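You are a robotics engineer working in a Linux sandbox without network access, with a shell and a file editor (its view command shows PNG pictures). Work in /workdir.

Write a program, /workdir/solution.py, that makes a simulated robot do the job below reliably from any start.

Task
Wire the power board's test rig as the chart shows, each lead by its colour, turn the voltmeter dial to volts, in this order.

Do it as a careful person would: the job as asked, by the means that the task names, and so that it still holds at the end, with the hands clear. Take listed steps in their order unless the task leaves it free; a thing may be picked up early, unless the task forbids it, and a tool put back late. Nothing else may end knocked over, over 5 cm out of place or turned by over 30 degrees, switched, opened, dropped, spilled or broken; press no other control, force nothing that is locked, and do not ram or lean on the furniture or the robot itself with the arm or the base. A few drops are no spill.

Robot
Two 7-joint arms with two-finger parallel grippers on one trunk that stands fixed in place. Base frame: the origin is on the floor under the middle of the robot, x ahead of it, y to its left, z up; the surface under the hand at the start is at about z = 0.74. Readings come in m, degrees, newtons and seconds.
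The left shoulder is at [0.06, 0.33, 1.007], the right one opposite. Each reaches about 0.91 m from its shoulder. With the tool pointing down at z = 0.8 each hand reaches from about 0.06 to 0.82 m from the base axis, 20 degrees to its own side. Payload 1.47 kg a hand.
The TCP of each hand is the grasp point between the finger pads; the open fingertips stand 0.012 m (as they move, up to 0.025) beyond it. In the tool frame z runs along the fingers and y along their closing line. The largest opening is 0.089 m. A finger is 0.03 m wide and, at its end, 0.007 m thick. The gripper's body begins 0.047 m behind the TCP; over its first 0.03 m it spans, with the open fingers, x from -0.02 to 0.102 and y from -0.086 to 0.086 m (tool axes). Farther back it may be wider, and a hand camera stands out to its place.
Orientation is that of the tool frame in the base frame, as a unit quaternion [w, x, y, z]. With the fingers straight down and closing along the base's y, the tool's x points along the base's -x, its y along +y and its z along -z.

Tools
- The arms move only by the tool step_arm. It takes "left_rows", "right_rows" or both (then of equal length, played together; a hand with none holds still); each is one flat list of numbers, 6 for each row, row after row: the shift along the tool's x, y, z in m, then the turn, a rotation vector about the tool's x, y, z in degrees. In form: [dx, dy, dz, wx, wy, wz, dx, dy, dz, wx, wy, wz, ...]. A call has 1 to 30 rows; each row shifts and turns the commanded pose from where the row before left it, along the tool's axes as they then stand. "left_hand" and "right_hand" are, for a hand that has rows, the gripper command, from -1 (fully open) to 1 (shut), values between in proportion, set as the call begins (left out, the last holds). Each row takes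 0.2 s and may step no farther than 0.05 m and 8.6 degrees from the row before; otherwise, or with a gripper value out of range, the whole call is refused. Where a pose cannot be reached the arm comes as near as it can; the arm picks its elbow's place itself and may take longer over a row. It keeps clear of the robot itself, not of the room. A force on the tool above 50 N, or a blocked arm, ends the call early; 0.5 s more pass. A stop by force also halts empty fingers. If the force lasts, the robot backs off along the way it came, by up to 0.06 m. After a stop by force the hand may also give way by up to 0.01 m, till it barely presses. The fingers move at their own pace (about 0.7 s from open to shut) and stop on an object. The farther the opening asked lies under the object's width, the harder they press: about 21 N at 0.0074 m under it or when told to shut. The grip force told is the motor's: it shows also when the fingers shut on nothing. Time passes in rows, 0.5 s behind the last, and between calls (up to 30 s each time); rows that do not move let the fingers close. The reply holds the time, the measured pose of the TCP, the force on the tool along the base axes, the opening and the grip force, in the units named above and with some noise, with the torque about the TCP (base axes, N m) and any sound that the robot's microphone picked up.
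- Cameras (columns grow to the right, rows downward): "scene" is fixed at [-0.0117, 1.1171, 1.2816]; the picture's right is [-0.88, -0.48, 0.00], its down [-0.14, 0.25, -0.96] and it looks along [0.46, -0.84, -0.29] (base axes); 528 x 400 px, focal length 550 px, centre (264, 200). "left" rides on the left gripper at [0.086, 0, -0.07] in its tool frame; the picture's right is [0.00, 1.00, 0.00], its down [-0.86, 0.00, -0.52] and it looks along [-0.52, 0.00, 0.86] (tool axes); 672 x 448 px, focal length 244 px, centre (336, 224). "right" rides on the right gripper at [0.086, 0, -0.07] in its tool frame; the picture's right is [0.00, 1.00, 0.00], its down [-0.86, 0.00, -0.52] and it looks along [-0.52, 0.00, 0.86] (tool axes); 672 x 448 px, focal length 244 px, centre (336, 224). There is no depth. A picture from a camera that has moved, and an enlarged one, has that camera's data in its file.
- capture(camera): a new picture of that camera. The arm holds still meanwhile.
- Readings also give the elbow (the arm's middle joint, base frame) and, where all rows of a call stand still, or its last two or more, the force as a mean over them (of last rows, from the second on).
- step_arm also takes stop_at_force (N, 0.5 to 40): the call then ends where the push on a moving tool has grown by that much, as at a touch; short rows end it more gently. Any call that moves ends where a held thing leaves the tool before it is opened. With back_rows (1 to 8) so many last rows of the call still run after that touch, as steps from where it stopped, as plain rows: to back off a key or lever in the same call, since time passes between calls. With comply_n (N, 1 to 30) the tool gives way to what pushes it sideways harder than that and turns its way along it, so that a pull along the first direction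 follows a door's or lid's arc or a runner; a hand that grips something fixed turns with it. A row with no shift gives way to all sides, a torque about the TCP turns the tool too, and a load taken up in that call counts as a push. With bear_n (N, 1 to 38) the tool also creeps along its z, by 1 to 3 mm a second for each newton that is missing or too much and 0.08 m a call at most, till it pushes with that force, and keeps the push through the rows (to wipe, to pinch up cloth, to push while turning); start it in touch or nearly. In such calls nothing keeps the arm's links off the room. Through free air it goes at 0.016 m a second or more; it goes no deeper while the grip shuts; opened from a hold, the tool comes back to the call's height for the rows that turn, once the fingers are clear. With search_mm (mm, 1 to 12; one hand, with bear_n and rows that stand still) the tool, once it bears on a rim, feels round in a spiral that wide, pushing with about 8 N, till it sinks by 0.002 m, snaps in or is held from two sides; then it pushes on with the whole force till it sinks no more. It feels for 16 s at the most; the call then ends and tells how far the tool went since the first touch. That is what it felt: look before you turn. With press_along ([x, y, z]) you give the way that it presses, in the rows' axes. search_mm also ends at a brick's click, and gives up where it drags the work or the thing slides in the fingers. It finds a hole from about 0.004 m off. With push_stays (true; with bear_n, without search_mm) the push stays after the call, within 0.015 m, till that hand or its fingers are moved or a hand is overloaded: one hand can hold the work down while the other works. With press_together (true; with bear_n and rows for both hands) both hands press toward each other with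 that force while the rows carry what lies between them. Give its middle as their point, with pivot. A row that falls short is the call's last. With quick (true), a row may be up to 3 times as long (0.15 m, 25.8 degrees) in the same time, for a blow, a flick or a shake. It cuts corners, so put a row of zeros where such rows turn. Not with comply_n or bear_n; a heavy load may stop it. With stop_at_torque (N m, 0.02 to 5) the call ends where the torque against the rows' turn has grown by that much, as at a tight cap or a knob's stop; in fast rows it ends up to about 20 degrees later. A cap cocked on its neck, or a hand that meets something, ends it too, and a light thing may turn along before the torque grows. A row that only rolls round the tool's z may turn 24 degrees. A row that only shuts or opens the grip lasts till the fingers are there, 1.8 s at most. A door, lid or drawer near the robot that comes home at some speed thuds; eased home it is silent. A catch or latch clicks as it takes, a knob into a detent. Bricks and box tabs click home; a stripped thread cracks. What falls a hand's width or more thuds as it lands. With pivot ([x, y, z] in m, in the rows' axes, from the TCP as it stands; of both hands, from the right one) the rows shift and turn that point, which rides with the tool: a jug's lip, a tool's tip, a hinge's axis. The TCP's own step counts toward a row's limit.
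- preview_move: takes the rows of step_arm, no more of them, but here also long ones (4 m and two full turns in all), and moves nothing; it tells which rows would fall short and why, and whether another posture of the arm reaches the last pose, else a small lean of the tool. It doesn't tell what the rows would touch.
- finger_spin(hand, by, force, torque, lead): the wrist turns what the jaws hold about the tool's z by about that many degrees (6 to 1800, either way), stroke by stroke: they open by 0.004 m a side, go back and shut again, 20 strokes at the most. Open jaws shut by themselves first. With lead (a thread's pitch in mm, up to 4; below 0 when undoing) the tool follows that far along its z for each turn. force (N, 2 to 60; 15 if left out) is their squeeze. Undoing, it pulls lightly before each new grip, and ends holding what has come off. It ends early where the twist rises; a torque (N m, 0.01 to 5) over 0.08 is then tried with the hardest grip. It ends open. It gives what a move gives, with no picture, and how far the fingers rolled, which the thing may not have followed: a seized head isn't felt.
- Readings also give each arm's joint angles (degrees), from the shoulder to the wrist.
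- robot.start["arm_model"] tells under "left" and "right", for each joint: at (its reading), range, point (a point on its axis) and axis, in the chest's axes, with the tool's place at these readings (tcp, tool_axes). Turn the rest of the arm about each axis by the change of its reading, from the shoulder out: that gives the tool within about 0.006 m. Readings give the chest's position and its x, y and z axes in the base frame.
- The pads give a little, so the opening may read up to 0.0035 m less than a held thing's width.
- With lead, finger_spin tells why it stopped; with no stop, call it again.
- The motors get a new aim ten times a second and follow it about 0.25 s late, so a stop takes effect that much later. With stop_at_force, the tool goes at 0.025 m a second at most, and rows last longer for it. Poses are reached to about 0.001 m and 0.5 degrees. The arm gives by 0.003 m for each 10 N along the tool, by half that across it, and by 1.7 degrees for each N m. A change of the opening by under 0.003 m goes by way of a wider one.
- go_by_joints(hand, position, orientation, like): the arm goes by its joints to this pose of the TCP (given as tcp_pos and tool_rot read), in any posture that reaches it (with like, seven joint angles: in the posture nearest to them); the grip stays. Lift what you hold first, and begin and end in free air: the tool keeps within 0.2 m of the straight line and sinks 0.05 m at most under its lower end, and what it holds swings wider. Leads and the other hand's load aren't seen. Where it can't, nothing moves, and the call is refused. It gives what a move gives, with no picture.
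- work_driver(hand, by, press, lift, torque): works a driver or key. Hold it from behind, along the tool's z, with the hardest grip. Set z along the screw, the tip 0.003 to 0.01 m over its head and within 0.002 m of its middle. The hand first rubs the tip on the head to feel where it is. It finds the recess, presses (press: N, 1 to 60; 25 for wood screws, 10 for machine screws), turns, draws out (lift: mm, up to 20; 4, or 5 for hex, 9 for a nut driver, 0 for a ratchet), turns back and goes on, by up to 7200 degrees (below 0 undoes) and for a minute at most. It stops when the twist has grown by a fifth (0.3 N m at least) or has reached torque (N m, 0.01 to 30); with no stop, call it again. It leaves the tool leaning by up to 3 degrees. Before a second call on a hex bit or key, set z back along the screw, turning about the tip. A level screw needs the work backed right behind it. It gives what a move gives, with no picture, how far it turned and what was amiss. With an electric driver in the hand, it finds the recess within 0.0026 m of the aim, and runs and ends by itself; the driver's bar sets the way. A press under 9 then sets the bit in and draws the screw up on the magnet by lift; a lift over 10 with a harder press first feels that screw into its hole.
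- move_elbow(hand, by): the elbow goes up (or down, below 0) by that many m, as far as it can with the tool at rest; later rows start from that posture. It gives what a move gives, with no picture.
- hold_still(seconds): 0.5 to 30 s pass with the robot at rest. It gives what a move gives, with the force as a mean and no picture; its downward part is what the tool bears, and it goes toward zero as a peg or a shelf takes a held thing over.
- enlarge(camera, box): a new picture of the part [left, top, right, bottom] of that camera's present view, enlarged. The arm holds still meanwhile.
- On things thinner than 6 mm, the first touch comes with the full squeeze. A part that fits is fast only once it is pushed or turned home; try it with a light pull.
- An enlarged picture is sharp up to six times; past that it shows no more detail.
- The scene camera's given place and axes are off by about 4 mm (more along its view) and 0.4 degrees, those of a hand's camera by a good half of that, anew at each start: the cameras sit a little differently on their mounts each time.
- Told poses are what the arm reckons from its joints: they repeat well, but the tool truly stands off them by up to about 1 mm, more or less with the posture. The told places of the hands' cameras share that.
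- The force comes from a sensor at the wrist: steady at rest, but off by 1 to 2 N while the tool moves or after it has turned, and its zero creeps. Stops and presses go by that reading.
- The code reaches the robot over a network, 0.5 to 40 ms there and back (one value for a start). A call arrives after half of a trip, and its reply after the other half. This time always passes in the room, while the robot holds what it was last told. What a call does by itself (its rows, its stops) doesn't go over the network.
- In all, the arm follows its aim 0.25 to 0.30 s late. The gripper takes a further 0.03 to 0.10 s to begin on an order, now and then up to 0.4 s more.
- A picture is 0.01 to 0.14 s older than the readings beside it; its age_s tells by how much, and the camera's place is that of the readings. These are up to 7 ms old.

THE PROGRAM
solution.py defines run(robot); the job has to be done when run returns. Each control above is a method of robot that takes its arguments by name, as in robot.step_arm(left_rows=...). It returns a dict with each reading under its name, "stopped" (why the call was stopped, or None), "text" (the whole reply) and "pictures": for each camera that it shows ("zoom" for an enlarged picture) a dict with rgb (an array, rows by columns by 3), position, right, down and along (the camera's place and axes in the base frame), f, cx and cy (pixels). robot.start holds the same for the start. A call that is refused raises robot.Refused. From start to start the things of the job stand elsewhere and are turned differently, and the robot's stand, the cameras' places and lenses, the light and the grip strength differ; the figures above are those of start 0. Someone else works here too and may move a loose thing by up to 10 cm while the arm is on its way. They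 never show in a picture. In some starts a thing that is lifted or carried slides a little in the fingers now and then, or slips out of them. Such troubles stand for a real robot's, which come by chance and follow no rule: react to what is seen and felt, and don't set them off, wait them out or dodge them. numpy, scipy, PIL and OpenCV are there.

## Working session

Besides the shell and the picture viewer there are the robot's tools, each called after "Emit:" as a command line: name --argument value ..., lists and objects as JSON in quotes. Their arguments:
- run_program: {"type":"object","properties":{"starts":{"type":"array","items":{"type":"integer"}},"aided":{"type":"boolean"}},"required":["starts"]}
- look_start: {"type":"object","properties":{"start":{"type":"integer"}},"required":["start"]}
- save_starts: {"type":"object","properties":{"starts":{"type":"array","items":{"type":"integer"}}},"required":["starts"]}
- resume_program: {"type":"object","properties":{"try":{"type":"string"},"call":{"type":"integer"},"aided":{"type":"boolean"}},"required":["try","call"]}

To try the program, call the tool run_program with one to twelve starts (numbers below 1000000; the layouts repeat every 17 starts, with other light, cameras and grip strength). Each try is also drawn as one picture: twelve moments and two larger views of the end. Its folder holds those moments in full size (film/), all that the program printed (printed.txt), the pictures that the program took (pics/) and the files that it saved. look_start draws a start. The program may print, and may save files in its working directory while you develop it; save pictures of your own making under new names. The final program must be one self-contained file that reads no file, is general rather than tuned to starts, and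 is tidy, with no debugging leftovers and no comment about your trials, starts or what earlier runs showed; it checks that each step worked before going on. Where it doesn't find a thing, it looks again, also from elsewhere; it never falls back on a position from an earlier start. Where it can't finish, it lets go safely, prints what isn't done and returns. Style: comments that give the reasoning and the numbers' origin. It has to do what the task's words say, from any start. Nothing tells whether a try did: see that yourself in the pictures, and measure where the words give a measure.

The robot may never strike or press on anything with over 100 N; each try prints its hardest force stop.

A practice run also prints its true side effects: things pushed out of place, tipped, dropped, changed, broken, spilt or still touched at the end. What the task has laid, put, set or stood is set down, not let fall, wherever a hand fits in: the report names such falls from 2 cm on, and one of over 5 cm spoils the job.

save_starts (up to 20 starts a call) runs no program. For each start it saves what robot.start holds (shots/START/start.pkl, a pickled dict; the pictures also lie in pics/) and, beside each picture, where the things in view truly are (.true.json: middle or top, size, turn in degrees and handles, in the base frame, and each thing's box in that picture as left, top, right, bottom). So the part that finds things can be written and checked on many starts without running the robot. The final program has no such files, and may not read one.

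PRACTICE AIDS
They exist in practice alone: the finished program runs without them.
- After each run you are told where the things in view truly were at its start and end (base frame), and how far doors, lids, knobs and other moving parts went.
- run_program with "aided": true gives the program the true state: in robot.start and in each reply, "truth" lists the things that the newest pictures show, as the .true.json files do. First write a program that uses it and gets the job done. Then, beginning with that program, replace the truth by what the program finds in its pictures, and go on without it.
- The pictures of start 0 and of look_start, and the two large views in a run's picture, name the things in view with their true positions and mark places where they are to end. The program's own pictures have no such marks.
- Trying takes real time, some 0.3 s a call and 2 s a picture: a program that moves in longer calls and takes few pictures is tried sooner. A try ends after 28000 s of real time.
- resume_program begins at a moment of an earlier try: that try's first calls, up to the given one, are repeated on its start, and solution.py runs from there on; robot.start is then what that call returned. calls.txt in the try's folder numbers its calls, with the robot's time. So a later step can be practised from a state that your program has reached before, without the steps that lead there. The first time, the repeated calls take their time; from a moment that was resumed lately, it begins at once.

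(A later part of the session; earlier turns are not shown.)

Emit:
run_program --starts '[9]'

```text
start 9: the program ran to its end; ended at 70 s after 116 calls; force stops 0; side effects: none; picture: runs/017_start9/film.png
truly, at the start (base frame, m): red test lead middle [0.479, 0.071, 0.743]; red test plug middle [0.601, 0.117, 0.746], turned 98.0 degrees; red test plug middle [0.609, 0.061, 0.746], turned 98.0 degrees; yellow test lead middle [0.525, 0.276, 0.743]; yellow test plug middle [0.655, 0.282, 0.746], turned 80.0 degrees; yellow test plug middle [0.646, 0.226, 0.746], turned 80.0 degrees; blue test lead middle [0.483, -0.144, 0.743]; blue test plug middle [0.613, -0.158, 0.746], turned 71.0 degrees; blue test plug middle [0.595, -0.211, 0.746], turned 71.0 degrees; green test lead middle [0.519, -0.044, 0.743]; green test plug middle [0.636, 0.014, 0.746], turned 104.0 degrees; green test plug middle [0.65, -0.04, 0.746], turned 104.0 degrees; black test lead middle [0.448, -0.282, 0.743]; black test plug middle [0.578, -0.29, 0.746], turned 74.0 degrees; black test plug middle [0.563, -0.344, 0.746], turned 74.0 degrees; voltmeter dial middle [0.735, -0.335, 0.848], turned to 0.0 degrees (shut 0.0, open 120.0)
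truly, at the end (base frame, m): red test lead middle [0.479, 0.071, 0.743]; red test plug middle [0.601, 0.117, 0.746], turned 98.0 degrees; red test plug middle [0.609, 0.061, 0.746], turned 98.0 degrees; yellow test lead middle [0.525, 0.276, 0.743]; yellow test plug middle [0.655, 0.282, 0.746], turned 80.0 degrees; yellow test plug middle [0.646, 0.226, 0.746], turned 80.0 degrees; blue test lead middle [0.483, -0.144, 0.743]; blue test plug middle [0.613, -0.158, 0.746], turned 71.0 degrees; blue test plug middle [0.595, -0.211, 0.746], turned 71.0 degrees; green test lead middle [0.519, -0.044, 0.743]; green test plug middle [0.636, 0.014, 0.746], turned 104.0 degrees; green test plug middle [0.65, -0.04, 0.746], turned 104.0 degrees; black test lead middle [0.448, -0.282, 0.743]; black test plug middle [0.578, -0.29, 0.746], turned 74.0 degrees; black test plug middle [0.563, -0.344, 0.746], turned 74.0 degrees; voltmeter dial middle [0.735, -0.335, 0.848], turned to 0.0 degrees (shut 0.0, open 120.0)
truly, parts that move: voltmeter dial turns from 0 (shut) to 120 (open) degrees: 0 at the start, 0 to 0 on the way, 0 at the end
left [ 12 -14   7 139   2  54 128] [0.4201 0.2004 0.9207] -70.4
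0.53 0.40(8):ok 0.35(2):ok 0.30(-4):ok 0.25(-10):ok 0.20(-15):ok 0.15(-21):ok 0.10(-26):ok 0.05(-31):ok 0.00(-35):ok -0.05(-39):X -0.10(-42):X
0.67 0.40(7):ok 0.35(2):ok 0.30(-3):ok 0.25(-7):ok 0.20(-12):ok 0.15(-16):ok 0.10(-21):ok 0.05(-25):ok 0.00(-28):X -0.05(-32):X -0.10(-35):X
  0.35 [-19  -4  16 135   3  43 175] [0.4995 0.3496 0.8994] 0.2 [0.09 0.32 1.3 ]
  0.25 [-69 -16  78 134  20  46 175] [0.4993 0.25   0.8997] -0.2 [0.08 0.25 1.29]
  0.15 [-74 -32  91 125  38  54 175] [0.5008 0.1501 0.9   ] 0.2 [0.07 0.17 1.25]
  0.1 [-75 -42  92 120  47  61 176] [0.4998 0.0997 0.8998] 0.1 [0.06 0.12 1.22]
  0.05 [-76 -55  90 112  58  71 175] [0.5003 0.0509 0.9005] -0.3 [0.05 0.08 1.18]
  0.0 [-79 -79  79 104  77  92 175] [ 0.4995 -0.0011  0.8997] 0.2 [0.06 0.04 1.07]
left [ -16  -21   31  129   12   70 -170] [0.4202 0.2004 1.0002] -0.0
0.35/-10:ok 0.35/-20:ok 0.35/-30:ok 0.35/-40:ok 0.35/-50:X 0.35/-60:X 0.20/-10:ok 0.20/-20:ok 0.20/-30:ok 0.20/-40:ok 0.20/-50:X 0.20/-60:X 0.05/-10:ok 0.05/-20:ok 0.05/-30:ok 0.05/-40:ok 0.05/-50:X 0.05/-60:X -0.10/-10:ok -0.10/-20:ok -0.10/-30:ok -0.10/-40:X -0.10/-50:X -0.10/-60:X
right [ 26 -14  -6 139  -2  54 131] [ 0.4188 -0.1988  0.9198] 69.9
0.53 0.40(8):ok 0.35(2):ok 0.30(-4):ok 0.25(-10):ok 0.20(-15):ok 0.15(-21):ok 0.10(-26):ok 0.05(-31):ok 0.00(-35):ok -0.05(-39):X -0.10(-42):X
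0.67 0.40(7):ok 0.35(2):ok 0.30(-3):ok 0.25(-7):ok 0.20(-12):ok 0.15(-16):ok 0.10(-21):ok 0.05(-25):ok 0.00(-28):X -0.05(-32):X -0.10(-35):X
  0.35 [-22  -5  18 135   3  43 175] [ 0.5002 -0.3503  0.8998] 0.1 [ 0.09 -0.32  1.3 ]
  0.25 [-71 -16  79 133  21  46 175] [ 0.5007 -0.2499  0.8989] -0.0 [ 0.09 -0.24  1.29]
  0.15 [-75 -32  91 125  38  54 175] [ 0.5002 -0.1503  0.9001] -0.1 [ 0.07 -0.16  1.25]
  0.1 [-75 -43  92 120  48  61 176] [ 0.4999 -0.1004  0.9002] -0.2 [ 0.06 -0.12  1.22]
  0.05 [-76 -55  90 112  58  71 176] [ 0.4998 -0.0491  0.9   ] 0.1 [ 0.05 -0.08  1.17]
  0.0 [-79 -77  80 104  76  90 176] [ 4.994e-01 -1.000e-04  8.997e-01] -0.1 [ 0.06 -0.04  1.08]
right [ -14  -21   30  129   10   69 -170] [ 0.4213 -0.2009  1.0003] 0.2
0.35/-10:ok 0.35/-20:ok 0.35/-30:ok 0.35/-40:ok 0.35/-50:X 0.35/-60:X 0.20/-10:ok 0.20/-20:ok 0.20/-30:ok 0.20/-40:ok 0.20/-50:X 0.20/-60:X 0.05/-10:ok 0.05/-20:ok 0.05/-30:ok 0.05/-40:ok 0.05/-50:X 0.05/-60:X -0.10/-10:ok -0.10/-20:ok -0.10/-30:ok -0.10/-40:X -0.10/-50:X -0.10/-60:X
```

```bash
cd /workdir; ls; wc -l src/*.py; cat dev/build.sh; cat src/10_geometry.py src/55_grips.py
```

```text
dev
old
pics
runs
shots
solution.py
src
start0
   21 src/05_debug.py
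  116 src/10_geometry.py
   51 src/20_calibrate.py
   82 src/30_rig.py
  122 src/40_read.py
   62 src/45_dial.py
  286 src/50_leads.py
  136 src/55_grips.py
  221 src/60_plan.py
  146 src/70_body.py
  401 src/80_job.py
 1644 total
#!/bin/bash
cd /workdir
if [ "$1" = final ]; then cat src/*.py | grep -v '#DBG' > solution.py; else cat src/*.py > solution.py; fi
python -c "compile(open('solution.py').read(),'s','exec')" && wc -l solution.py
import contextlib
import dataclasses
import itertools
from collections import Counter
from dataclasses import dataclass
from functools import lru_cache

import cv2
import numpy as np
from scipy import ndimage, optimize
from scipy.spatial import cKDTree
from scipy.spatial.transform import Rotation

HANDS = ("left", "right")
SIDE = {"left": 1, "right": -1}
X, Y, Z = np.eye(3)


class Trouble(Exception):
    """A step that the job depends on can't be done."""


# ---------------------------------------------------------------- geometry

def turn(axis, degrees):
    return Rotation.from_rotvec(np.radians(degrees) * axis).as_matrix()


def tool_axes(yaw=0.0, lean=0.0):
    """Fingers down with the camera behind them, tips leaning ahead by lean, all turned by yaw."""
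    return turn(Z, yaw) @ turn(Y, -lean) @ np.diag([-1.0, 1.0, -1.0])


def heading(yaw):
    return np.stack([np.cos(np.radians(yaw)), np.sin(np.radians(yaw))], -1)


def yaw_of(vector):
    return np.degrees(np.arctan2(vector[..., 1], vector[..., 0]))


def wrap(degrees):
    return (degrees + 180.0) % 360.0 - 180.0


def unit(vector):
    return vector / (np.linalg.norm(vector, axis=-1, keepdims=True) + 1e-12)


def local(points, origin, yaw):
    """Table points as (along, across) of a line through origin."""
    c, s = heading(yaw)
    return (points - origin) @ np.array([[c, -s], [s, c]])


def corners(xs, ys, zs):
    return np.array(list(itertools.product(xs, ys, zs)))


@dataclass
class View:
    """A picture with its pinhole camera; the rows of axes are its right, down and along."""
    rgb: np.ndarray
    position: np.ndarray
    axes: np.ndarray
    lens: np.ndarray

    @classmethod
    def of(cls, picture):
        # The told centre counts from the picture's corner, array indices from a pixel's middle.
        f, cx, cy = picture["f"], picture["cx"] - 0.5, picture["cy"] - 0.5
        axes = Rotation.from_matrix([picture[k] for k in ("right", "down", "along")]).as_matrix()
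        return cls(np.asarray(picture["rgb"]), np.array(picture["position"], float), axes,
                   np.array([[f, 0, cx], [0, f, cy], [0, 0, 1.0]]))

    def remounted(self, error):
        """With the mount's error put right: a shift (m) and a turn (rad) in the camera's axes."""
        axes = Rotation.from_rotvec(error[3:]).as_matrix().T @ self.axes
        return View(self.rgb, self.position + error[:3] @ self.axes, axes, self.lens)

    def within(self, origin, axes):
        """The same view in a frame that has this origin and these axes (as columns)."""
        return View(self.rgb, (self.position - origin) @ axes, self.axes @ axes, self.lens)

    def project(self, points):
        seen = (np.asarray(points) - self.position) @ (self.lens @ self.axes).T
        return seen[..., :2] / seen[..., 2:]

    def onto_level(self, points, z):
        """Where the lines of sight through these points meet the height z."""
        rays = points - self.position
        return self.position + rays * ((z - self.position[2]) / rays[..., 2])[..., None]

    def flatten(self, origin, across, down, size):
        """The picture laid on a plane, with a mask of what it covers.

        origin is the first pixel's place, across and down are one pixel's steps."""
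        warp = self.lens @ self.axes @ np.column_stack([across, down, origin - self.position])
        flat = cv2.warpPerspective(self.rgb.astype(np.float32), warp, size, borderMode=cv2.BORDER_REPLICATE,
                                   flags=cv2.INTER_CUBIC | cv2.WARP_INVERSE_MAP)
        seen = cv2.warpPerspective(np.ones(self.rgb.shape[:2], np.uint8), warp, size,
                                   flags=cv2.INTER_NEAREST | cv2.WARP_INVERSE_MAP)
        columns, rows = np.arange(size[0]), np.arange(size[1])[:, None]
        ahead = warp[2, 0] * columns + warp[2, 1] * rows + warp[2, 2] > 0
        return np.maximum(flat, 0.0), (seen > 0) & ahead


def peaks(score, least, apart):
    """Local maxima as (column, row, score), refined by a parabola to a part of a pixel."""
    top = (score == cv2.dilate(score, np.ones((apart, apart), np.uint8))) & (score > least)
    found = []
    for row, column in np.argwhere(top[1:-1, 1:-1]) + 1:
        lines = score[row, column - 1:column + 2], score[row - 1:row + 2, column]
        du, dv = ((a - c) / (2 * (a - 2 * b + c) - 1e-9) for a, b, c in lines)
        found.append((column + du, row + dv, score[row, column]))
    return found


# ---------------------------------------------------------------- where a hand can grip

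PINCH = 0.019            # from the TCP to a lying plug's axis, with the fingertips on the table
FINGER_HALF_WIDTH, FINGER_THICKNESS = 0.015, 0.0087      # the latter with its pad
LEAN = 6.0               # for plugging in: it keeps the gripper's body off the lamp's bulb
REACH = 0.70             # from the shoulder to the wrist, seen from above, with the fingers down
PLUG_NODES = (BODY + 0.6, BODY + 1.2)    # fingers here don't stand out before the body
# Corners of the hand (ahead of, beside and over the pinch): fingers, knuckles, body, block, camera.
HAND_OUTLINE = np.array([[0.015, 0.025, 0], [-0.015, 0.025, 0], [0.015, 0.063, 0.06], [-0.015, 0.063, 0.06],
                         [0.038, 0.056, 0.066], [-0.038, 0.056, 0.066], [0.06, 0.04, 0.104], [-0.11, 0.035, 0.075]])


def hand_pose(place, height, yaw, lean):
    """The TCP's pose that puts the pinch at this place and height."""
    axes = tool_axes(yaw, lean)
    return np.r_[place, height] - PINCH * axes[:, 2], axes


def farthest(yaw, lean):
    """The x up to which the pinch may go. The boxes are up to 0.1 m high; the bulb stands 0.025 m back."""
    ahead, beside, over = HAND_OUTLINE.T
    facing = heading(np.asarray(yaw)[..., None])
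    out = (ahead - over * np.sin(np.radians(lean))) * facing[..., 0] + beside * np.abs(facing[..., 1])
    return (np.where(over < 0.1, -0.004, 0.018) - out).min(-1)


def wound(hand, yaw):
    """The yaw as the wrist winds to it: outward it goes more than half a turn, inward little."""
    return SIDE[hand] * ((SIDE[hand] * yaw + 120) % 360 - 120)


def facing_at(chains, node):
    """Place of a node, and the yaw from there toward the chain's first pin."""
    return at_nodes(chains, node), yaw_of(at_nodes(chains, node - 1.2) - at_nodes(chains, node + 0.8))


FINE = np.arange(0, NODES - 0.9, 0.5)


def outline(lead, chains=None):
    """A lead as (x, y, radius) every 5 mm; where it hangs, its place is less sure and the fingers are thicker."""
    radii = RADII + 0.003 * (lead.heights() > 0.01)
    chains = lead.chain if chains is None else chains
    return at_nodes(np.concatenate([chains, 0 * chains[..., :1] + radii[:, None]], -1), FINE)


def gaps(place, yaw, opening, things):
    """How far each (x, y, radius) stays from the fingers and the space between them."""
    to, facing = things[..., :2] - place[..., None, :], heading(yaw)[..., None, :]
    along = np.abs((to * facing).sum(-1)) - FINGER_HALF_WIDTH
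    across = np.abs((to * facing[..., ::-1] * [-1, 1]).sum(-1)) - opening / 2 - FINGER_THICKNESS
    inside = np.minimum(np.maximum(along, across), 0)
    return np.hypot(np.maximum(along, 0), np.maximum(across, 0)) + inside - things[..., 2]


def doubt(margin, spread):
    """The chance that a margin, known to about this spread, is in truth used up."""
    return 0.5 - 0.5 * np.tanh(margin / spread)


@dataclass
class Grip:
    lead: Lead
    node: float
    hand: str
    place: np.ndarray
    yaw: float
    lean: float
    opening: float
    risk: float

    @property
    def thickness(self):
        return 2 * np.interp(self.node, np.arange(NODES), RADII)

    def way_to(self, place, yaw, count=8):
        """(x, y, yaw) along a straight way that gives way to the boxes where the hand turns near them."""
        way = np.linspace([*self.place, self.yaw], [*place, yaw], count + 1)[1:]
        way[:, 0] = np.minimum(way[:, 0], farthest(way[:, 2], self.lean))
        return way

    def before(self, socket, gap):
        """The pinch's place with the pin's tip this far before the socket."""
        return socket[:2] - [self.node * LINK + gap, 0]

    def way_to_socket(self, socket):
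        """Back and along at x = -0.1, where the wired cables are well down, then up to the socket."""
        back = np.array([min(self.place[0], -0.1), self.place[1], self.yaw])
        along = dataclasses.replace(self, place=back[:2]).way_to([-0.1, socket[1]], 0.0)
        return np.vstack([back, along, [*self.before(socket, 0.02), 0.0]])


# ---------------------------------------------------------------- how a lead follows the hand

BENDING_LENGTH = 0.1     # over which the cable bends against its own friction
PLUG_FRICTION = 5.0      # of a body's node, in those of a cable's node
SET_SHARE = 0.9          # of a bend that the cable has taken on for good
AIR = 0.6                # a cable lifted by h (m) is off the table for this times the root of h


def drag(grip, ways, lift, let_go):
    """The lead's chain after the hand has gone each of these ways: a rod sliding with dry friction.

    The unknowns are the links' angles and the held node's place, so the rod can't stretch. In each stage
    it moves so that friction's work and the bending energy are least together (reweighted least squares)."""
    lead, node, nodes = grip.lead, int(round(grip.node)), np.arange(NODES)
    links = np.diff(lead.chain, axis=0)
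    lengths, first = np.linalg.norm(links, axis=1)[:, None], np.r_[lead.chain[node], np.unwrap(np.radians(yaw_of(links)))]
    spans = np.column_stack([np.ones((NODES, 2)), (nodes[:-1] < nodes[:, None]) * 1.0 - (nodes[:-1] < node)])
    joints, rigid = np.diff(np.eye(NODES + 1)[2:], axis=0), RADII[1:-1] > 0.003
    stiffness = np.where(rigid, 300, 1) * BENDING_LENGTH ** 3 / LINK ** 2
    bending, at_rest = (joints.T * stiffness) @ joints, (joints @ first * np.where(rigid, 1, SET_SHARE) * stiffness) @ joints
    wired = (nodes < CABLE) & (lead.homes[0] is not None) | (nodes[::-1] < CABLE) & (lead.homes[1] is not None)
    ways = np.concatenate([np.zeros((len(ways), 1, 3)), ways - [*grip.place, grip.yaw]], 1)
    ways = np.stack([ways[:, :-1] + share * np.diff(ways, axis=1) for share in (0.5, 1.0)], 2).reshape(len(ways), -1, 3)
    state, chains = np.tile(first, (len(ways), 1)), np.tile(lead.chain, (len(ways), 1, 1))
    for stage in range(ways.shape[1] + 3 * let_go):
        holding, moved = stage < ways.shape[1], ways[:, min(stage, ways.shape[1] - 1)]
        held = holding * np.r_[1e9, 1e9, 1e3 * np.isin(nodes[:-1], (node - 1, node))]
        aim = first + np.column_stack([moved[:, :2], np.radians(moved[:, [2] * (NODES - 1)])])
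        in_air = holding & (np.abs(nodes - node) * LINK < AIR * np.sqrt(lift)) | (lead.heights() > 0.007)
        friction = np.where(in_air, 0.03, np.where(RADII > 0.005, PLUG_FRICTION, 1.0))
        before, slips = np.where(wired[:, None], lead.chain, chains), np.full(chains.shape[:2], 0.005)
        for _ in range(5):
            steps = heading(np.degrees(state[:, 2:])) * lengths
            sideways = np.concatenate([np.tile(np.eye(2), (len(ways), 1, 1)), steps[..., ::-1] * [-1, 1]], 1)
            pulls = spans.T * np.where(wired, 2e5, friction / np.maximum(slips, 0.0005))[:, None]
            slope = (pulls @ (chains - before) * sideways).sum(2) + state @ bending - at_rest + held * (state - aim)
            curvature = pulls @ spans * (sideways @ np.swapaxes(sideways, 1, 2)) + bending + np.diag(held)
            change = np.linalg.solve(curvature, slope[..., None])[..., 0]
            state = state - change / np.maximum(np.abs(change).max(1, keepdims=True) / 0.6, 1)
            chains = state[:, None, :2] + spans[:, 2:] @ (heading(np.degrees(state[:, 2:])) * lengths)
            slips = np.linalg.norm(chains - before, axis=2)
    return chains
```

```bash
cd /workdir; cat src/60_plan.py
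```

```text
# ---------------------------------------------------------------- what to do next

CARRY_LIFT, SHIFT_LIFT = 0.046, 0.022    # over the hanging cables; over a lying plug
SNUG = 0.017                             # the least opening that goes down round a plug


class Bench:
    """The leads as last seen, and what the hands can do with them."""

    def __init__(self, table, leads, sockets, wiring, shoulders, failures):
        self.table, self.leads, self.sockets, self.wiring = table, leads, sockets, wiring
        self.shoulders, self.failures = shoulders, failures

    def leeway(self, hand, place, yaw, lean):
        """The margin (m; a degree counts 2 mm) to the end of the arm's reach and of its wrist's turn."""
        to = place - self.shoulders[hand]
        wrist = to - 0.28 * np.sin(np.radians(lean)) * heading(yaw)
        outward = SIDE[hand] * wound(hand, yaw)
        return np.min([REACH - np.linalg.norm(wrist, axis=-1), np.linalg.norm(wrist, axis=-1) - 0.17,
                       0.002 * (outward - SIDE[hand] * yaw_of(to) + 25), 0.002 * (200 - outward)], 0)

    def hands_for(self, *sockets):
        """The hands that reach any of these sockets; failing that, the one that comes nearest."""
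        margins = {hand: max(self.leeway(hand, self.sockets[s, :2] - [0.02, 0], 0.0, LEAN) for s in sockets)
                   for hand in HANDS}
        return [hand for hand in HANDS if margins[hand] >= min(0.0, max(margins.values()))]

    def loose_ends(self, lead):
        """The lead turned so that each loose plug comes first, with the sockets that it may go to."""
        return [(turned, [socket for socket in self.wiring[lead.colour] if socket not in lead.homes])
                for turned in (lead, lead.flipped()) if turned.homes[0] is None]

    def others(self, lead):
        return [each for each in self.leads if each.colour != lead.colour]

    def blamed(self, lead, places):
        """How much has lately come to nothing with this lead at these places."""
        return sum(weight * (np.linalg.norm(places - where, axis=-1) < 0.02)
                   for colour, where, weight in self.failures if colour == lead.colour)

    def hook_cost(self, lead, over):
        """A lead that runs under another and is carried back over it hooks it and drags it along.

        That costs little while both have slack, and the farther apart their sockets are, the less they have."""
        middles = [self.sockets[list(self.wiring[each.colour]), 1].mean() for each in (lead, over)]
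        return 0.1 + 5 * (middles[0] - middles[1]) ** 2

    def grips(self, lead, nodes, hands, lean):
        """The best grip at each of these nodes for each hand, best first. With a lean it faces the pin."""
        grips = []
        for node in nodes:
            things = np.vstack([outline(lead)[np.abs(FINE - node) > 6]] + [outline(each) for each in self.others(lead)])
            place, along = facing_at(lead.chain, node)
            skews = np.tile([0, -10, 10] if lean else [0, -10, 10, -20, 20], 1 if lean else 2)
            yaws = along + skews + 180 * (np.arange(len(skews)) >= 5)
            own = outline(lead)[np.abs(FINE - node) <= 1.5]
            openings = 2 * (np.abs((own[:, :2] - place) @ heading(yaws + 90).T) + own[:, 2:]).max(0) + 0.005
            room = gaps(place, yaws, openings[:, None], things).min(1)
            risks = doubt(room, 0.002) + 0.006 * np.abs(skews) + (place[0] > farthest(yaws, lean))
            risks += self.blamed(lead, place) + (not self.table.inside(place, 0.005)) + (lead.shows[round(node)] < 0.55)
            for hand in hands:
                total = risks + doubt(self.leeway(hand, place, yaws, lean) + 0.004, 0.002)
                total += 0.0003 * np.abs(wound(hand, yaws)) + 0.05 * np.linalg.norm(place - self.shoulders[hand])
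                best = total.argmin()
                grips.append(Grip(lead, node, hand, place, wound(hand, yaws[best]), lean,
                                  openings[best] + np.clip(room[best], 0, 0.007), total[best]))
        return sorted(grips, key=lambda grip: grip.risk)

    def out_of_reach(self, chains, sockets, spread):
        """For the first plug of these chains: the chance that no hand can take it to a socket, and by how much."""
        place, yaw = facing_at(chains, PLUG_NODES[0])
        margin = np.max([np.minimum(self.leeway(hand, place, yaw + skew, LEAN), farthest(yaw + skew, LEAN) - place[..., 0] + 0.005)
                         for hand in self.hands_for(*sockets) for skew in (0, 10 * SIDE[hand])], 0)
        return doubt(margin, spread), np.maximum(-margin, 0)

    @staticmethod
    def covered(chains, things, spread):
        """For the first plug of these chains: the chance that these things are in the fingers' way."""
        return doubt(gaps(*facing_at(chains, PLUG_NODES[0]), SNUG, things).min(-1), spread)

    def futures(self, lead):
        """All that may become of a lead as it is wired, and the steps (from, to, turned lead, socket, way)."""
        states, steps = [lead], []
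        for number, state in enumerate(states):
            for turned, sockets in self.loose_ends(state):
                place, yaw = facing_at(turned.chain, PLUG_NODES[0])
                grip = Grip(turned, PLUG_NODES[0], "", place, yaw, LEAN, SNUG, 0.0)
                ways = [np.vstack([grip.way_to_socket(self.sockets[s]), [*grip.before(self.sockets[s], -0.015), 0]])
                        for s in sockets]
                for socket, way, chain in zip(sockets, ways, drag(grip, np.array(ways), CARRY_LIFT, False)):
                    steps.append((number, len(states), turned, socket, resampled(np.vstack([place, way[:, :2]]), 70)))
                    states.append(dataclasses.replace(turned, chain=chain, homes=(socket, turned.homes[1])))
        return states, steps

    def next_plug(self):
        """(grip, socket) to go on with; the grip may be too risky to use as things lie.

        A wired cable covers plugs that are still loose, so the order matters. Dynamic programming
        over the states of all leads finds the order with the fewest plugs to be freed first."""
        futures = [self.futures(lead) for lead in self.leads]
        shape = [len(states) for states, _ in futures]
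        axes = np.ix_(*map(range, shape))
        value = np.where(sum(np.array([None in state.homes for state in states])[axis]
                             for (states, _), axis in zip(futures, axes)) > 0, np.inf, 0.0)
        costs, outlines = [], [np.array([outline(state) for state in states]) for states, _ in futures]
        for mine, (states, steps) in enumerate(futures):
            for start, end, turned, socket, way in steps:
                moved = min(np.linalg.norm(states[0].chain[[BODY, -1 - BODY]] - turned.chain[BODY], axis=1))
                spread = 0.002 + min(0.02, 0.3 * moved) + 0.004 * (start > 0)
                free = 1 - self.covered(turned.chain, outline(turned)[FINE > 10], spread)
                effort = 0.4 * np.linalg.norm(turned.chain[0] - self.sockets[socket, :2])
                for theirs, other in enumerate(self.leads):
                    if theirs != mine:
                        free = free * (1 - self.covered(turned.chain, outlines[theirs], spread + 0.015 * (axes[theirs].ravel() > 0)))[axes[theirs]]
                        hooks = np.array([meets(way, each).any() and meets(turned.chain, each).any() for each in outlines[theirs]])
                        # What moves later lies on top; if both have moved by then, either may.
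                        on_top = np.where(axes[theirs] > 0, 0.5 if start else 1, len(turned.under(other)) > 0)
                        effort = effort + hooks[axes[theirs]] * on_top * self.hook_cost(turned, other)
                cost = 1 - free * (1 - 0.6 * self.out_of_reach(turned.chain, [socket], spread)[0]) + effort
                costs.append((mine, start, end, cost, np.ravel(effort)[0], turned, socket))
        for _ in range(2 * len(self.leads)):
            for mine, start, end, cost, *_ in costs:
                here, there = ((slice(None),) * mine + (slice(n, n + 1),) for n in (start, end))
                value[here] = np.minimum(value[here], cost + 0.97 * value[there])
        choices = []
        for mine, start, end, cost, effort, turned, socket in costs:
            if start == 0:
                grip = self.grips(turned, PLUG_NODES, self.hands_for(socket), LEAN)[0]
                grip.risk += not turned.found[0]
                now = max(np.ravel(cost)[0] - effort, 0.7) if grip.risk > 0.5 else grip.risk
                choices.append((now + effort + 0.97 * value[tuple(end * (np.arange(len(shape)) == mine))], grip, socket))
        note("  plan", [(g.lead.colour, s, round(float(g.risk), 2), round(float(v), 2)) for v, g, s in sorted(choices, key=lambda c: c[0])[:4]])  #DBG
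        return min(choices, key=lambda choice: choice[0])[1:]

    def hindrance(self, mover, chains, wanted, socket):
        """How much the loose plugs are hindered if mover lies as these chains; the wanted plug counts most."""
        cost = 0.02 * (~self.table.inside(chains, 0.0) & (mover.heights() < 0.007)).sum(-1)
        for lead in [mover] + self.others(mover):
            for turned, sockets in self.loose_ends(lead):
                chief = lead.colour == wanted.colour and np.allclose(turned.chain[0], wanted.chain[0])
                trouble = min(self.blamed(lead, at_nodes(turned.chain, PLUG_NODES[0])), 0.6)
                if lead is mover:
                    own = chains if turned is lead else chains[:, ::-1]
                    things = [outline(turned, own)[:, FINE > 10]] + [outline(each) for each in self.others(mover)]
                    chance, short = self.out_of_reach(own, [socket] if chief else sockets, 0.015)
                    mine = 0.7 * chance + 3 * short + sum(self.covered(own, each, 0.012) for each in things)
                    mine += 1.5 * ~self.table.inside(own[:, BODY], 0.03)
                    mine += 6 * np.maximum(self.table.beyond_edges(own[:, BODY]).max(-1), 0)
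                    # A plug that failed where it lies, or isn't made out there, has to get away.
                    mine += (trouble + (not turned.found[0])) * doubt(np.linalg.norm(own[:, BODY] - turned.chain[BODY], axis=1) - 0.03, 0.01)
                    mine += sum(self.hook_cost(lead, each) * (0.3 + 4 * trouble) * meets(own, outline(each)).any(1)
                                for each in self.others(lead) if len(lead.under(each)))
                else:
                    mine = self.covered(turned.chain, outline(mover, chains), 0.012)
                    mine += self.hook_cost(lead, mover) * (0.3 + 4 * trouble) * meets(chains, outline(lead)).any(1)
                cost = cost + mine * (1.0 if chief else 0.3)
        return cost

    def shift_grips(self, mover, middle):
        """A few safe grips along a lead, as near to this node as may be."""
        nodes = [n for n in (PLUG_NODES[0], *range(CABLE + 1, NODES - CABLE - 1), NODES - 1 - PLUG_NODES[0])
                 if mover.heights()[int(n)] < 0.007 and abs(n - middle) < 26
                 and (mover.found[0] or n > 9) and (mover.found[1] or n < NODES - 10)]
        chosen = []
        for grip in sorted(self.grips(mover, nodes, HANDS, 0.0), key=lambda g: g.risk + 0.015 * abs(g.node - middle)):
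            if grip.risk < 0.5 and all(abs(grip.node - g.node) > 5 or grip.hand != g.hand for g in chosen):
                chosen.append(grip)
        return chosen[:4]

    def shift_ways(self, grip, chance):
        """Random ways for this grip that the hand can go, and the wired end of its lead allows."""
        places = grip.place + heading(chance.uniform(0, 360, 600)) * 0.03 * 14 ** chance.uniform(size=(600, 1))
        yaws = grip.yaw + chance.normal(0, 35, 600)
        if grip.node < 12 and grip.lead.homes[0] is None:      # half of them turn its plug toward the sockets
            yaws[::2] -= wrap(facing_at(grip.lead.chain, BODY)[1])
        fit = (self.leeway(grip.hand, places, yaws, 0.0) > 0.005) & np.isclose(yaws, wound(grip.hand, yaws))
        fit &= self.table.inside(places, 0.04) & (places[:, 0] < np.minimum(farthest(yaws, 0.0), -0.06))
        for home, links in zip(grip.lead.homes, (grip.node, NODES - 1 - grip.node)):
            if home is not None:
                fit &= np.linalg.norm(places - self.sockets[home, :2] + [0.06, 0], axis=1) < 0.85 * (links - 7) * LINK
        return np.array([grip.way_to(place, yaw, 5) for place, yaw in zip(places[fit][:70], yaws[fit])])

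    def tangling(self, grip, ways, chains):
        """The cost of each way for hooking a lead, or for slipping under one where it hangs from its socket."""
        track, swept = np.linspace(grip.place, ways[:, -1, :2], 40), np.linspace(grip.lead.chain, chains, 16)[3:]
        cost = 0.0
        for each in self.others(grip.lead):
            if len(grip.lead.under(each)):
                cost += (0.4 + self.hook_cost(grip.lead, each)) * meets(track, outline(each), 0.01).any(0)
            if any(home is not None for home in each.homes):
                cost += 0.3 * meets(swept, each.chain[each.heights() > 0.012], 0.012).any((0, 2))
        return cost

    def next_shift(self, wanted, socket, chance):
        """(grip, way) that best frees this plug for its socket, by moving its lead or one in its way; or None."""
        options = []
        for mover in [wanted] + self.others(wanted):
            room = gaps(*facing_at(wanted.chain, PLUG_NODES[0]), SNUG, outline(mover))
            if mover is wanted:
                middle = 0
            elif room.min() < 0.004:
                middle = FINE[room.argmin()]
            elif len(wanted.under(mover)):
                middle = np.linalg.norm(mover.chain - wanted.chain[wanted.under(mover)[0]], axis=1).argmin()
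            else:
                continue
            now = self.hindrance(mover, mover.chain[None], wanted, socket)
            for grip in self.shift_grips(mover, middle):
                ways = self.shift_ways(grip, chance)
                if not len(ways):
                    continue
                chains = drag(grip, ways, SHIFT_LIFT, True)
                costs = self.hindrance(mover, chains, wanted, socket) - now + grip.risk + 0.004 * grip.node * (mover is wanted)
                costs += 0.5 * np.linalg.norm(ways[:, -1, :2] - grip.place, axis=1) + 0.0005 * np.abs(ways[:, -1, 2] - grip.yaw)
                costs += self.tangling(grip, ways, chains)
                options.append((costs.min(), grip, ways[costs.argmin()], chains[costs.argmin()]))
        note("  shifts", [(g.lead.colour, g.node, g.hand[0], round(float(g.risk), 2), round(float(v), 2)) for v, g, *_ in sorted(options, key=lambda c: c[0])[:5]])  #DBG
        self.foreseen = min(options, key=lambda option: option[0])[3] if options else None  #DBG
        return min(options, key=lambda option: option[0])[1:3] if options else None
```

```bash
cd /workdir; cat src/70_body.py src/05_debug.py
```

```text
# ---------------------------------------------------------------- the robot

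WIDEST = 0.0887
POSTURE = [50, -18, -20, 105, -5, 90, -150]    # elbow up, the wrist wound so that it can turn outward


def other(hand):
    return HANDS[1 - HANDS.index(hand)]


def rotation_of(quaternion):
    return Rotation.from_quat(np.roll(quaternion, -1)).as_matrix()


def rows_between(start, goal, step, degrees):
    """step_arm rows for a straight, evenly turning move between two (position, axes)."""
    spin = Rotation.from_matrix(start[1].T @ goal[1]).as_rotvec()
    shift = start[1].T @ (goal[0] - start[0])
    count = int(max(1, np.ceil(np.linalg.norm(shift) / step), np.ceil(np.degrees(np.linalg.norm(spin)) / degrees)))
    return [[*Rotation.from_rotvec(-spin * i / count).apply(shift / count), *np.degrees(spin / count)]
            for i in range(count)]


def rows_through(hand, poses, step, degrees):
    """Rows from pose to pose; a wide turn goes the way that the wrist can, which may be the long one."""
    rows = []
    for start, goal in zip(poses, poses[1:]):
        swing = wound(hand, yaw_of(-goal[1][:, 0])) - wound(hand, yaw_of(-start[1][:, 0]))
        stops = [((start[0] + goal[0]) / 2, turn(Z, swing / 2) @ start[1])] * int(abs(swing) > 150) + [goal]
        for a, b in zip([start] + stops, stops):
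            rows += rows_between(a, b, step, degrees)
    return rows


class Body:
    """Arms and hand cameras in a working frame: first the base's, later the rig's.

    Every move is reckoned from the measured pose, so what a stop or a sag leaves behind doesn't add up."""

    def __init__(self, robot):
        self.robot, self.readings, self.heard = robot, dict(robot.start), ""
        self.origin, self.axes = np.zeros(3), np.eye(3)
        self.finger_views = {hand: [self.in_tool(hand, robot.start["pictures"][hand])] for hand in HANDS}
        self.mounts = {}

    def call(self, control, **arguments):
        """Returns whether the call ran through without being stopped."""
        reply = getattr(self.robot, control)(**arguments)
        self.readings.update(reply)
        self.heard += reply["text"]
        trace(self, control, arguments, reply)  #DBG
        return not reply["stopped"]

    def pose(self, hand):
        return ((np.array(self.readings[hand + "_tcp_pos"]) - self.origin) @ self.axes,
                self.axes.T @ rotation_of(self.readings[hand + "_tool_rot"]))

    def opening(self, hand):
        return self.readings[hand + "_opening"]

    def from_base(self, point):
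        return (np.array(point) - self.origin) @ self.axes

    def follow(self, routes, step=0.04, still=0, **options):
        """Through the poses of {hand: [(position, axes), ...]}; returns whether nothing stopped it."""
        rows = {hand: rows_through(hand, [self.pose(hand), *route], step, 8.0) for hand, route in routes.items()}
        count = max(map(len, rows.values())) + still
        rows = {hand + "_rows": each + [[0.0] * 6] * (count - len(each)) for hand, each in rows.items()}
        return all(self.call("step_arm", **{key: np.ravel(each[i:i + 30]).tolist() for key, each in rows.items()}, **options)
                   for i in range(0, count, 30))

    def move(self, hand, position=None, axes=None, opening=None, **options):
        """A straight move; what is left out stays as it is."""
        now = self.pose(hand)
        if opening is not None:
            options[hand + "_hand"] = float(1 - 2 * opening / WIDEST)
        goal = now[0] if position is None else np.array(position, float), now[1] if axes is None else axes
        return self.follow({hand: [goal]}, **options)

    def set_fingers(self, hand, opening):
        self.call("step_arm", **{hand + "_rows": [0.0] * 6, hand + "_hand": float(1 - 2 * opening / WIDEST)})

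    def shift(self, hand, by, **options):
        return self.move(hand, self.pose(hand)[0] + by, **options)

    def settle(self, hand, position, axes, **options):
        """Move, then take out what the arm falls short by; returns whether it got within 2 mm."""
        for _ in range(3):
            if not self.move(hand, position, axes, still=2, **options):
                return False
            if np.linalg.norm(self.pose(hand)[0] - position) < 0.0008:
                break
        return np.linalg.norm(self.pose(hand)[0] - position) < 0.002

    def move_both(self, goals, **options):
        """Both hands at once through free air, to {hand: (position, axes)}."""
        return self.follow({hand: [goal] for hand, goal in goals.items()}, still=1, **options)

    def go_by_joints(self, hand, position, axes):
        quaternion = np.roll(Rotation.from_matrix(self.axes @ axes).as_quat(), 1)
        try:
            return self.call("go_by_joints", hand=hand, position=(self.origin + self.axes @ position).tolist(),
                             orientation=quaternion.tolist(), like=POSTURE)
        except self.robot.Refused:
            return self.move(hand, position, axes)

    def unwind(self, hand, position, axes):
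        """With the upper arm upright, the first and third joints creep against each other toward their ends."""
        if abs(self.readings[hand + "_joint angles"][2] - POSTURE[2]) > 20 or np.linalg.norm(self.pose(hand)[0] - position) > 0.01:
            self.go_by_joints(hand, position, axes)

    def in_reach(self, hand, poses):
        rows = rows_through(hand, [self.pose(hand), *poses], np.inf, np.inf)
        text = self.robot.preview_move(**{hand + "_rows": np.ravel(rows).tolist()})["text"]
        if "fall short" in text: note("preview", text[:400])  #DBG
        return "fall short" not in text

    def in_tool(self, hand, picture):
        return View.of(picture).within(np.array(self.readings[hand + "_tcp_pos"]),
                                       rotation_of(self.readings[hand + "_tool_rot"]))

    def calibrate(self):
        self.mounts = {hand: Mount(views) for hand, views in self.finger_views.items()}
        return all(mount.sure for mount in self.mounts.values())

    def glance(self, hand):
        """The whole picture as told, taken with the fingers wide open; it also serves to find the mount."""
        picture = self.robot.capture(camera=hand)["pictures"][hand]
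        self.finger_views[hand].append(self.in_tool(hand, picture))
        return View.of(picture).within(self.origin, self.axes)

    def enlarge(self, hand, points):
        """A picture as told that these points just fit in, as far as the camera's field allows."""
        position, axes = self.pose(hand)
        camera = self.mounts[hand].camera()
        pixels, size = camera.project((np.array(points) - position) @ axes), np.array(camera.rgb.shape[::-1])
        low, high = np.clip(pixels.min(0), 0, size), np.clip(pixels.max(0), 0, size)
        span = size * np.clip(((high - low) / size).max(), 1 / 6, 1)     # the picture's shape; sharp to six times
        corner = np.clip((low + high - span) / 2, 0, size - span)
        box = np.round(np.r_[corner, corner + span]).astype(int).tolist()
        return View.of(self.robot.enlarge(camera=hand, box=box)["pictures"]["zoom"]).within(self.origin, self.axes)

    def look(self, hand, points):
        return self.enlarge(hand, points).remounted(self.mounts[hand].error)
import pickle as _pk, re as _re  #DBG
_LOG, _N = [], [0, 0]  #DBG
def note(*a):  #DBG
    if not _LOG: _LOG.append(open("log.txt", "w"))  #DBG
    print(*a, file=_LOG[0], flush=True)  #DBG
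def _plain(v):  #DBG
    if isinstance(v, View): return {"VIEW": (v.rgb, v.position, v.axes, v.lens)}  #DBG
    if isinstance(v, Lead): return {"LEAD": (v.colour, v.chain, v.homes, v.found, v.shows)}  #DBG
    if isinstance(v, dict): return {k: _plain(x) for k, x in v.items()}  #DBG
    if isinstance(v, (list, tuple)): return type(v)(_plain(x) for x in v)  #DBG
    return v  #DBG
def keep(name, **things):  #DBG
    _N[0] += 1; note("keep", f"k{_N[0]:03d}_{name}")  #DBG
    _pk.dump(_plain(things), open(f"k{_N[0]:03d}_{name}.pkl", "wb"))  #DBG
def trace(body, control, arguments, reply):  #DBG
    extra = [l for l in reply["text"].split("\n") if not l.startswith(("time", "left_", "right_", "chest", "stops so", "left joints", "right joints"))]  #DBG
    extra = _re.sub(r"the force on the tool |\(the readings are from after the stop\)|\((left|right) hand\)", "", " ".join(extra))[:170]  #DBG
    for h in HANDS:  #DBG
        if h + "_rows" in arguments or arguments.get("hand") == h:  #DBG
            p, R = body.pose(h)  #DBG
            note(f"  {reply['time']:.1f} {h[0]} {np.round((p - [0, 0, 0.74]) * 1000, 1)} yaw {yaw_of(-R[:, 0]):.0f} F{reply[h + '_contact_force']} o{reply[h + '_opening'] * 1000:.1f} j{np.round(reply[h + '_joint angles']).astype(int)[[0, 1, 2, 4, 6]]}", extra)  #DBG
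```

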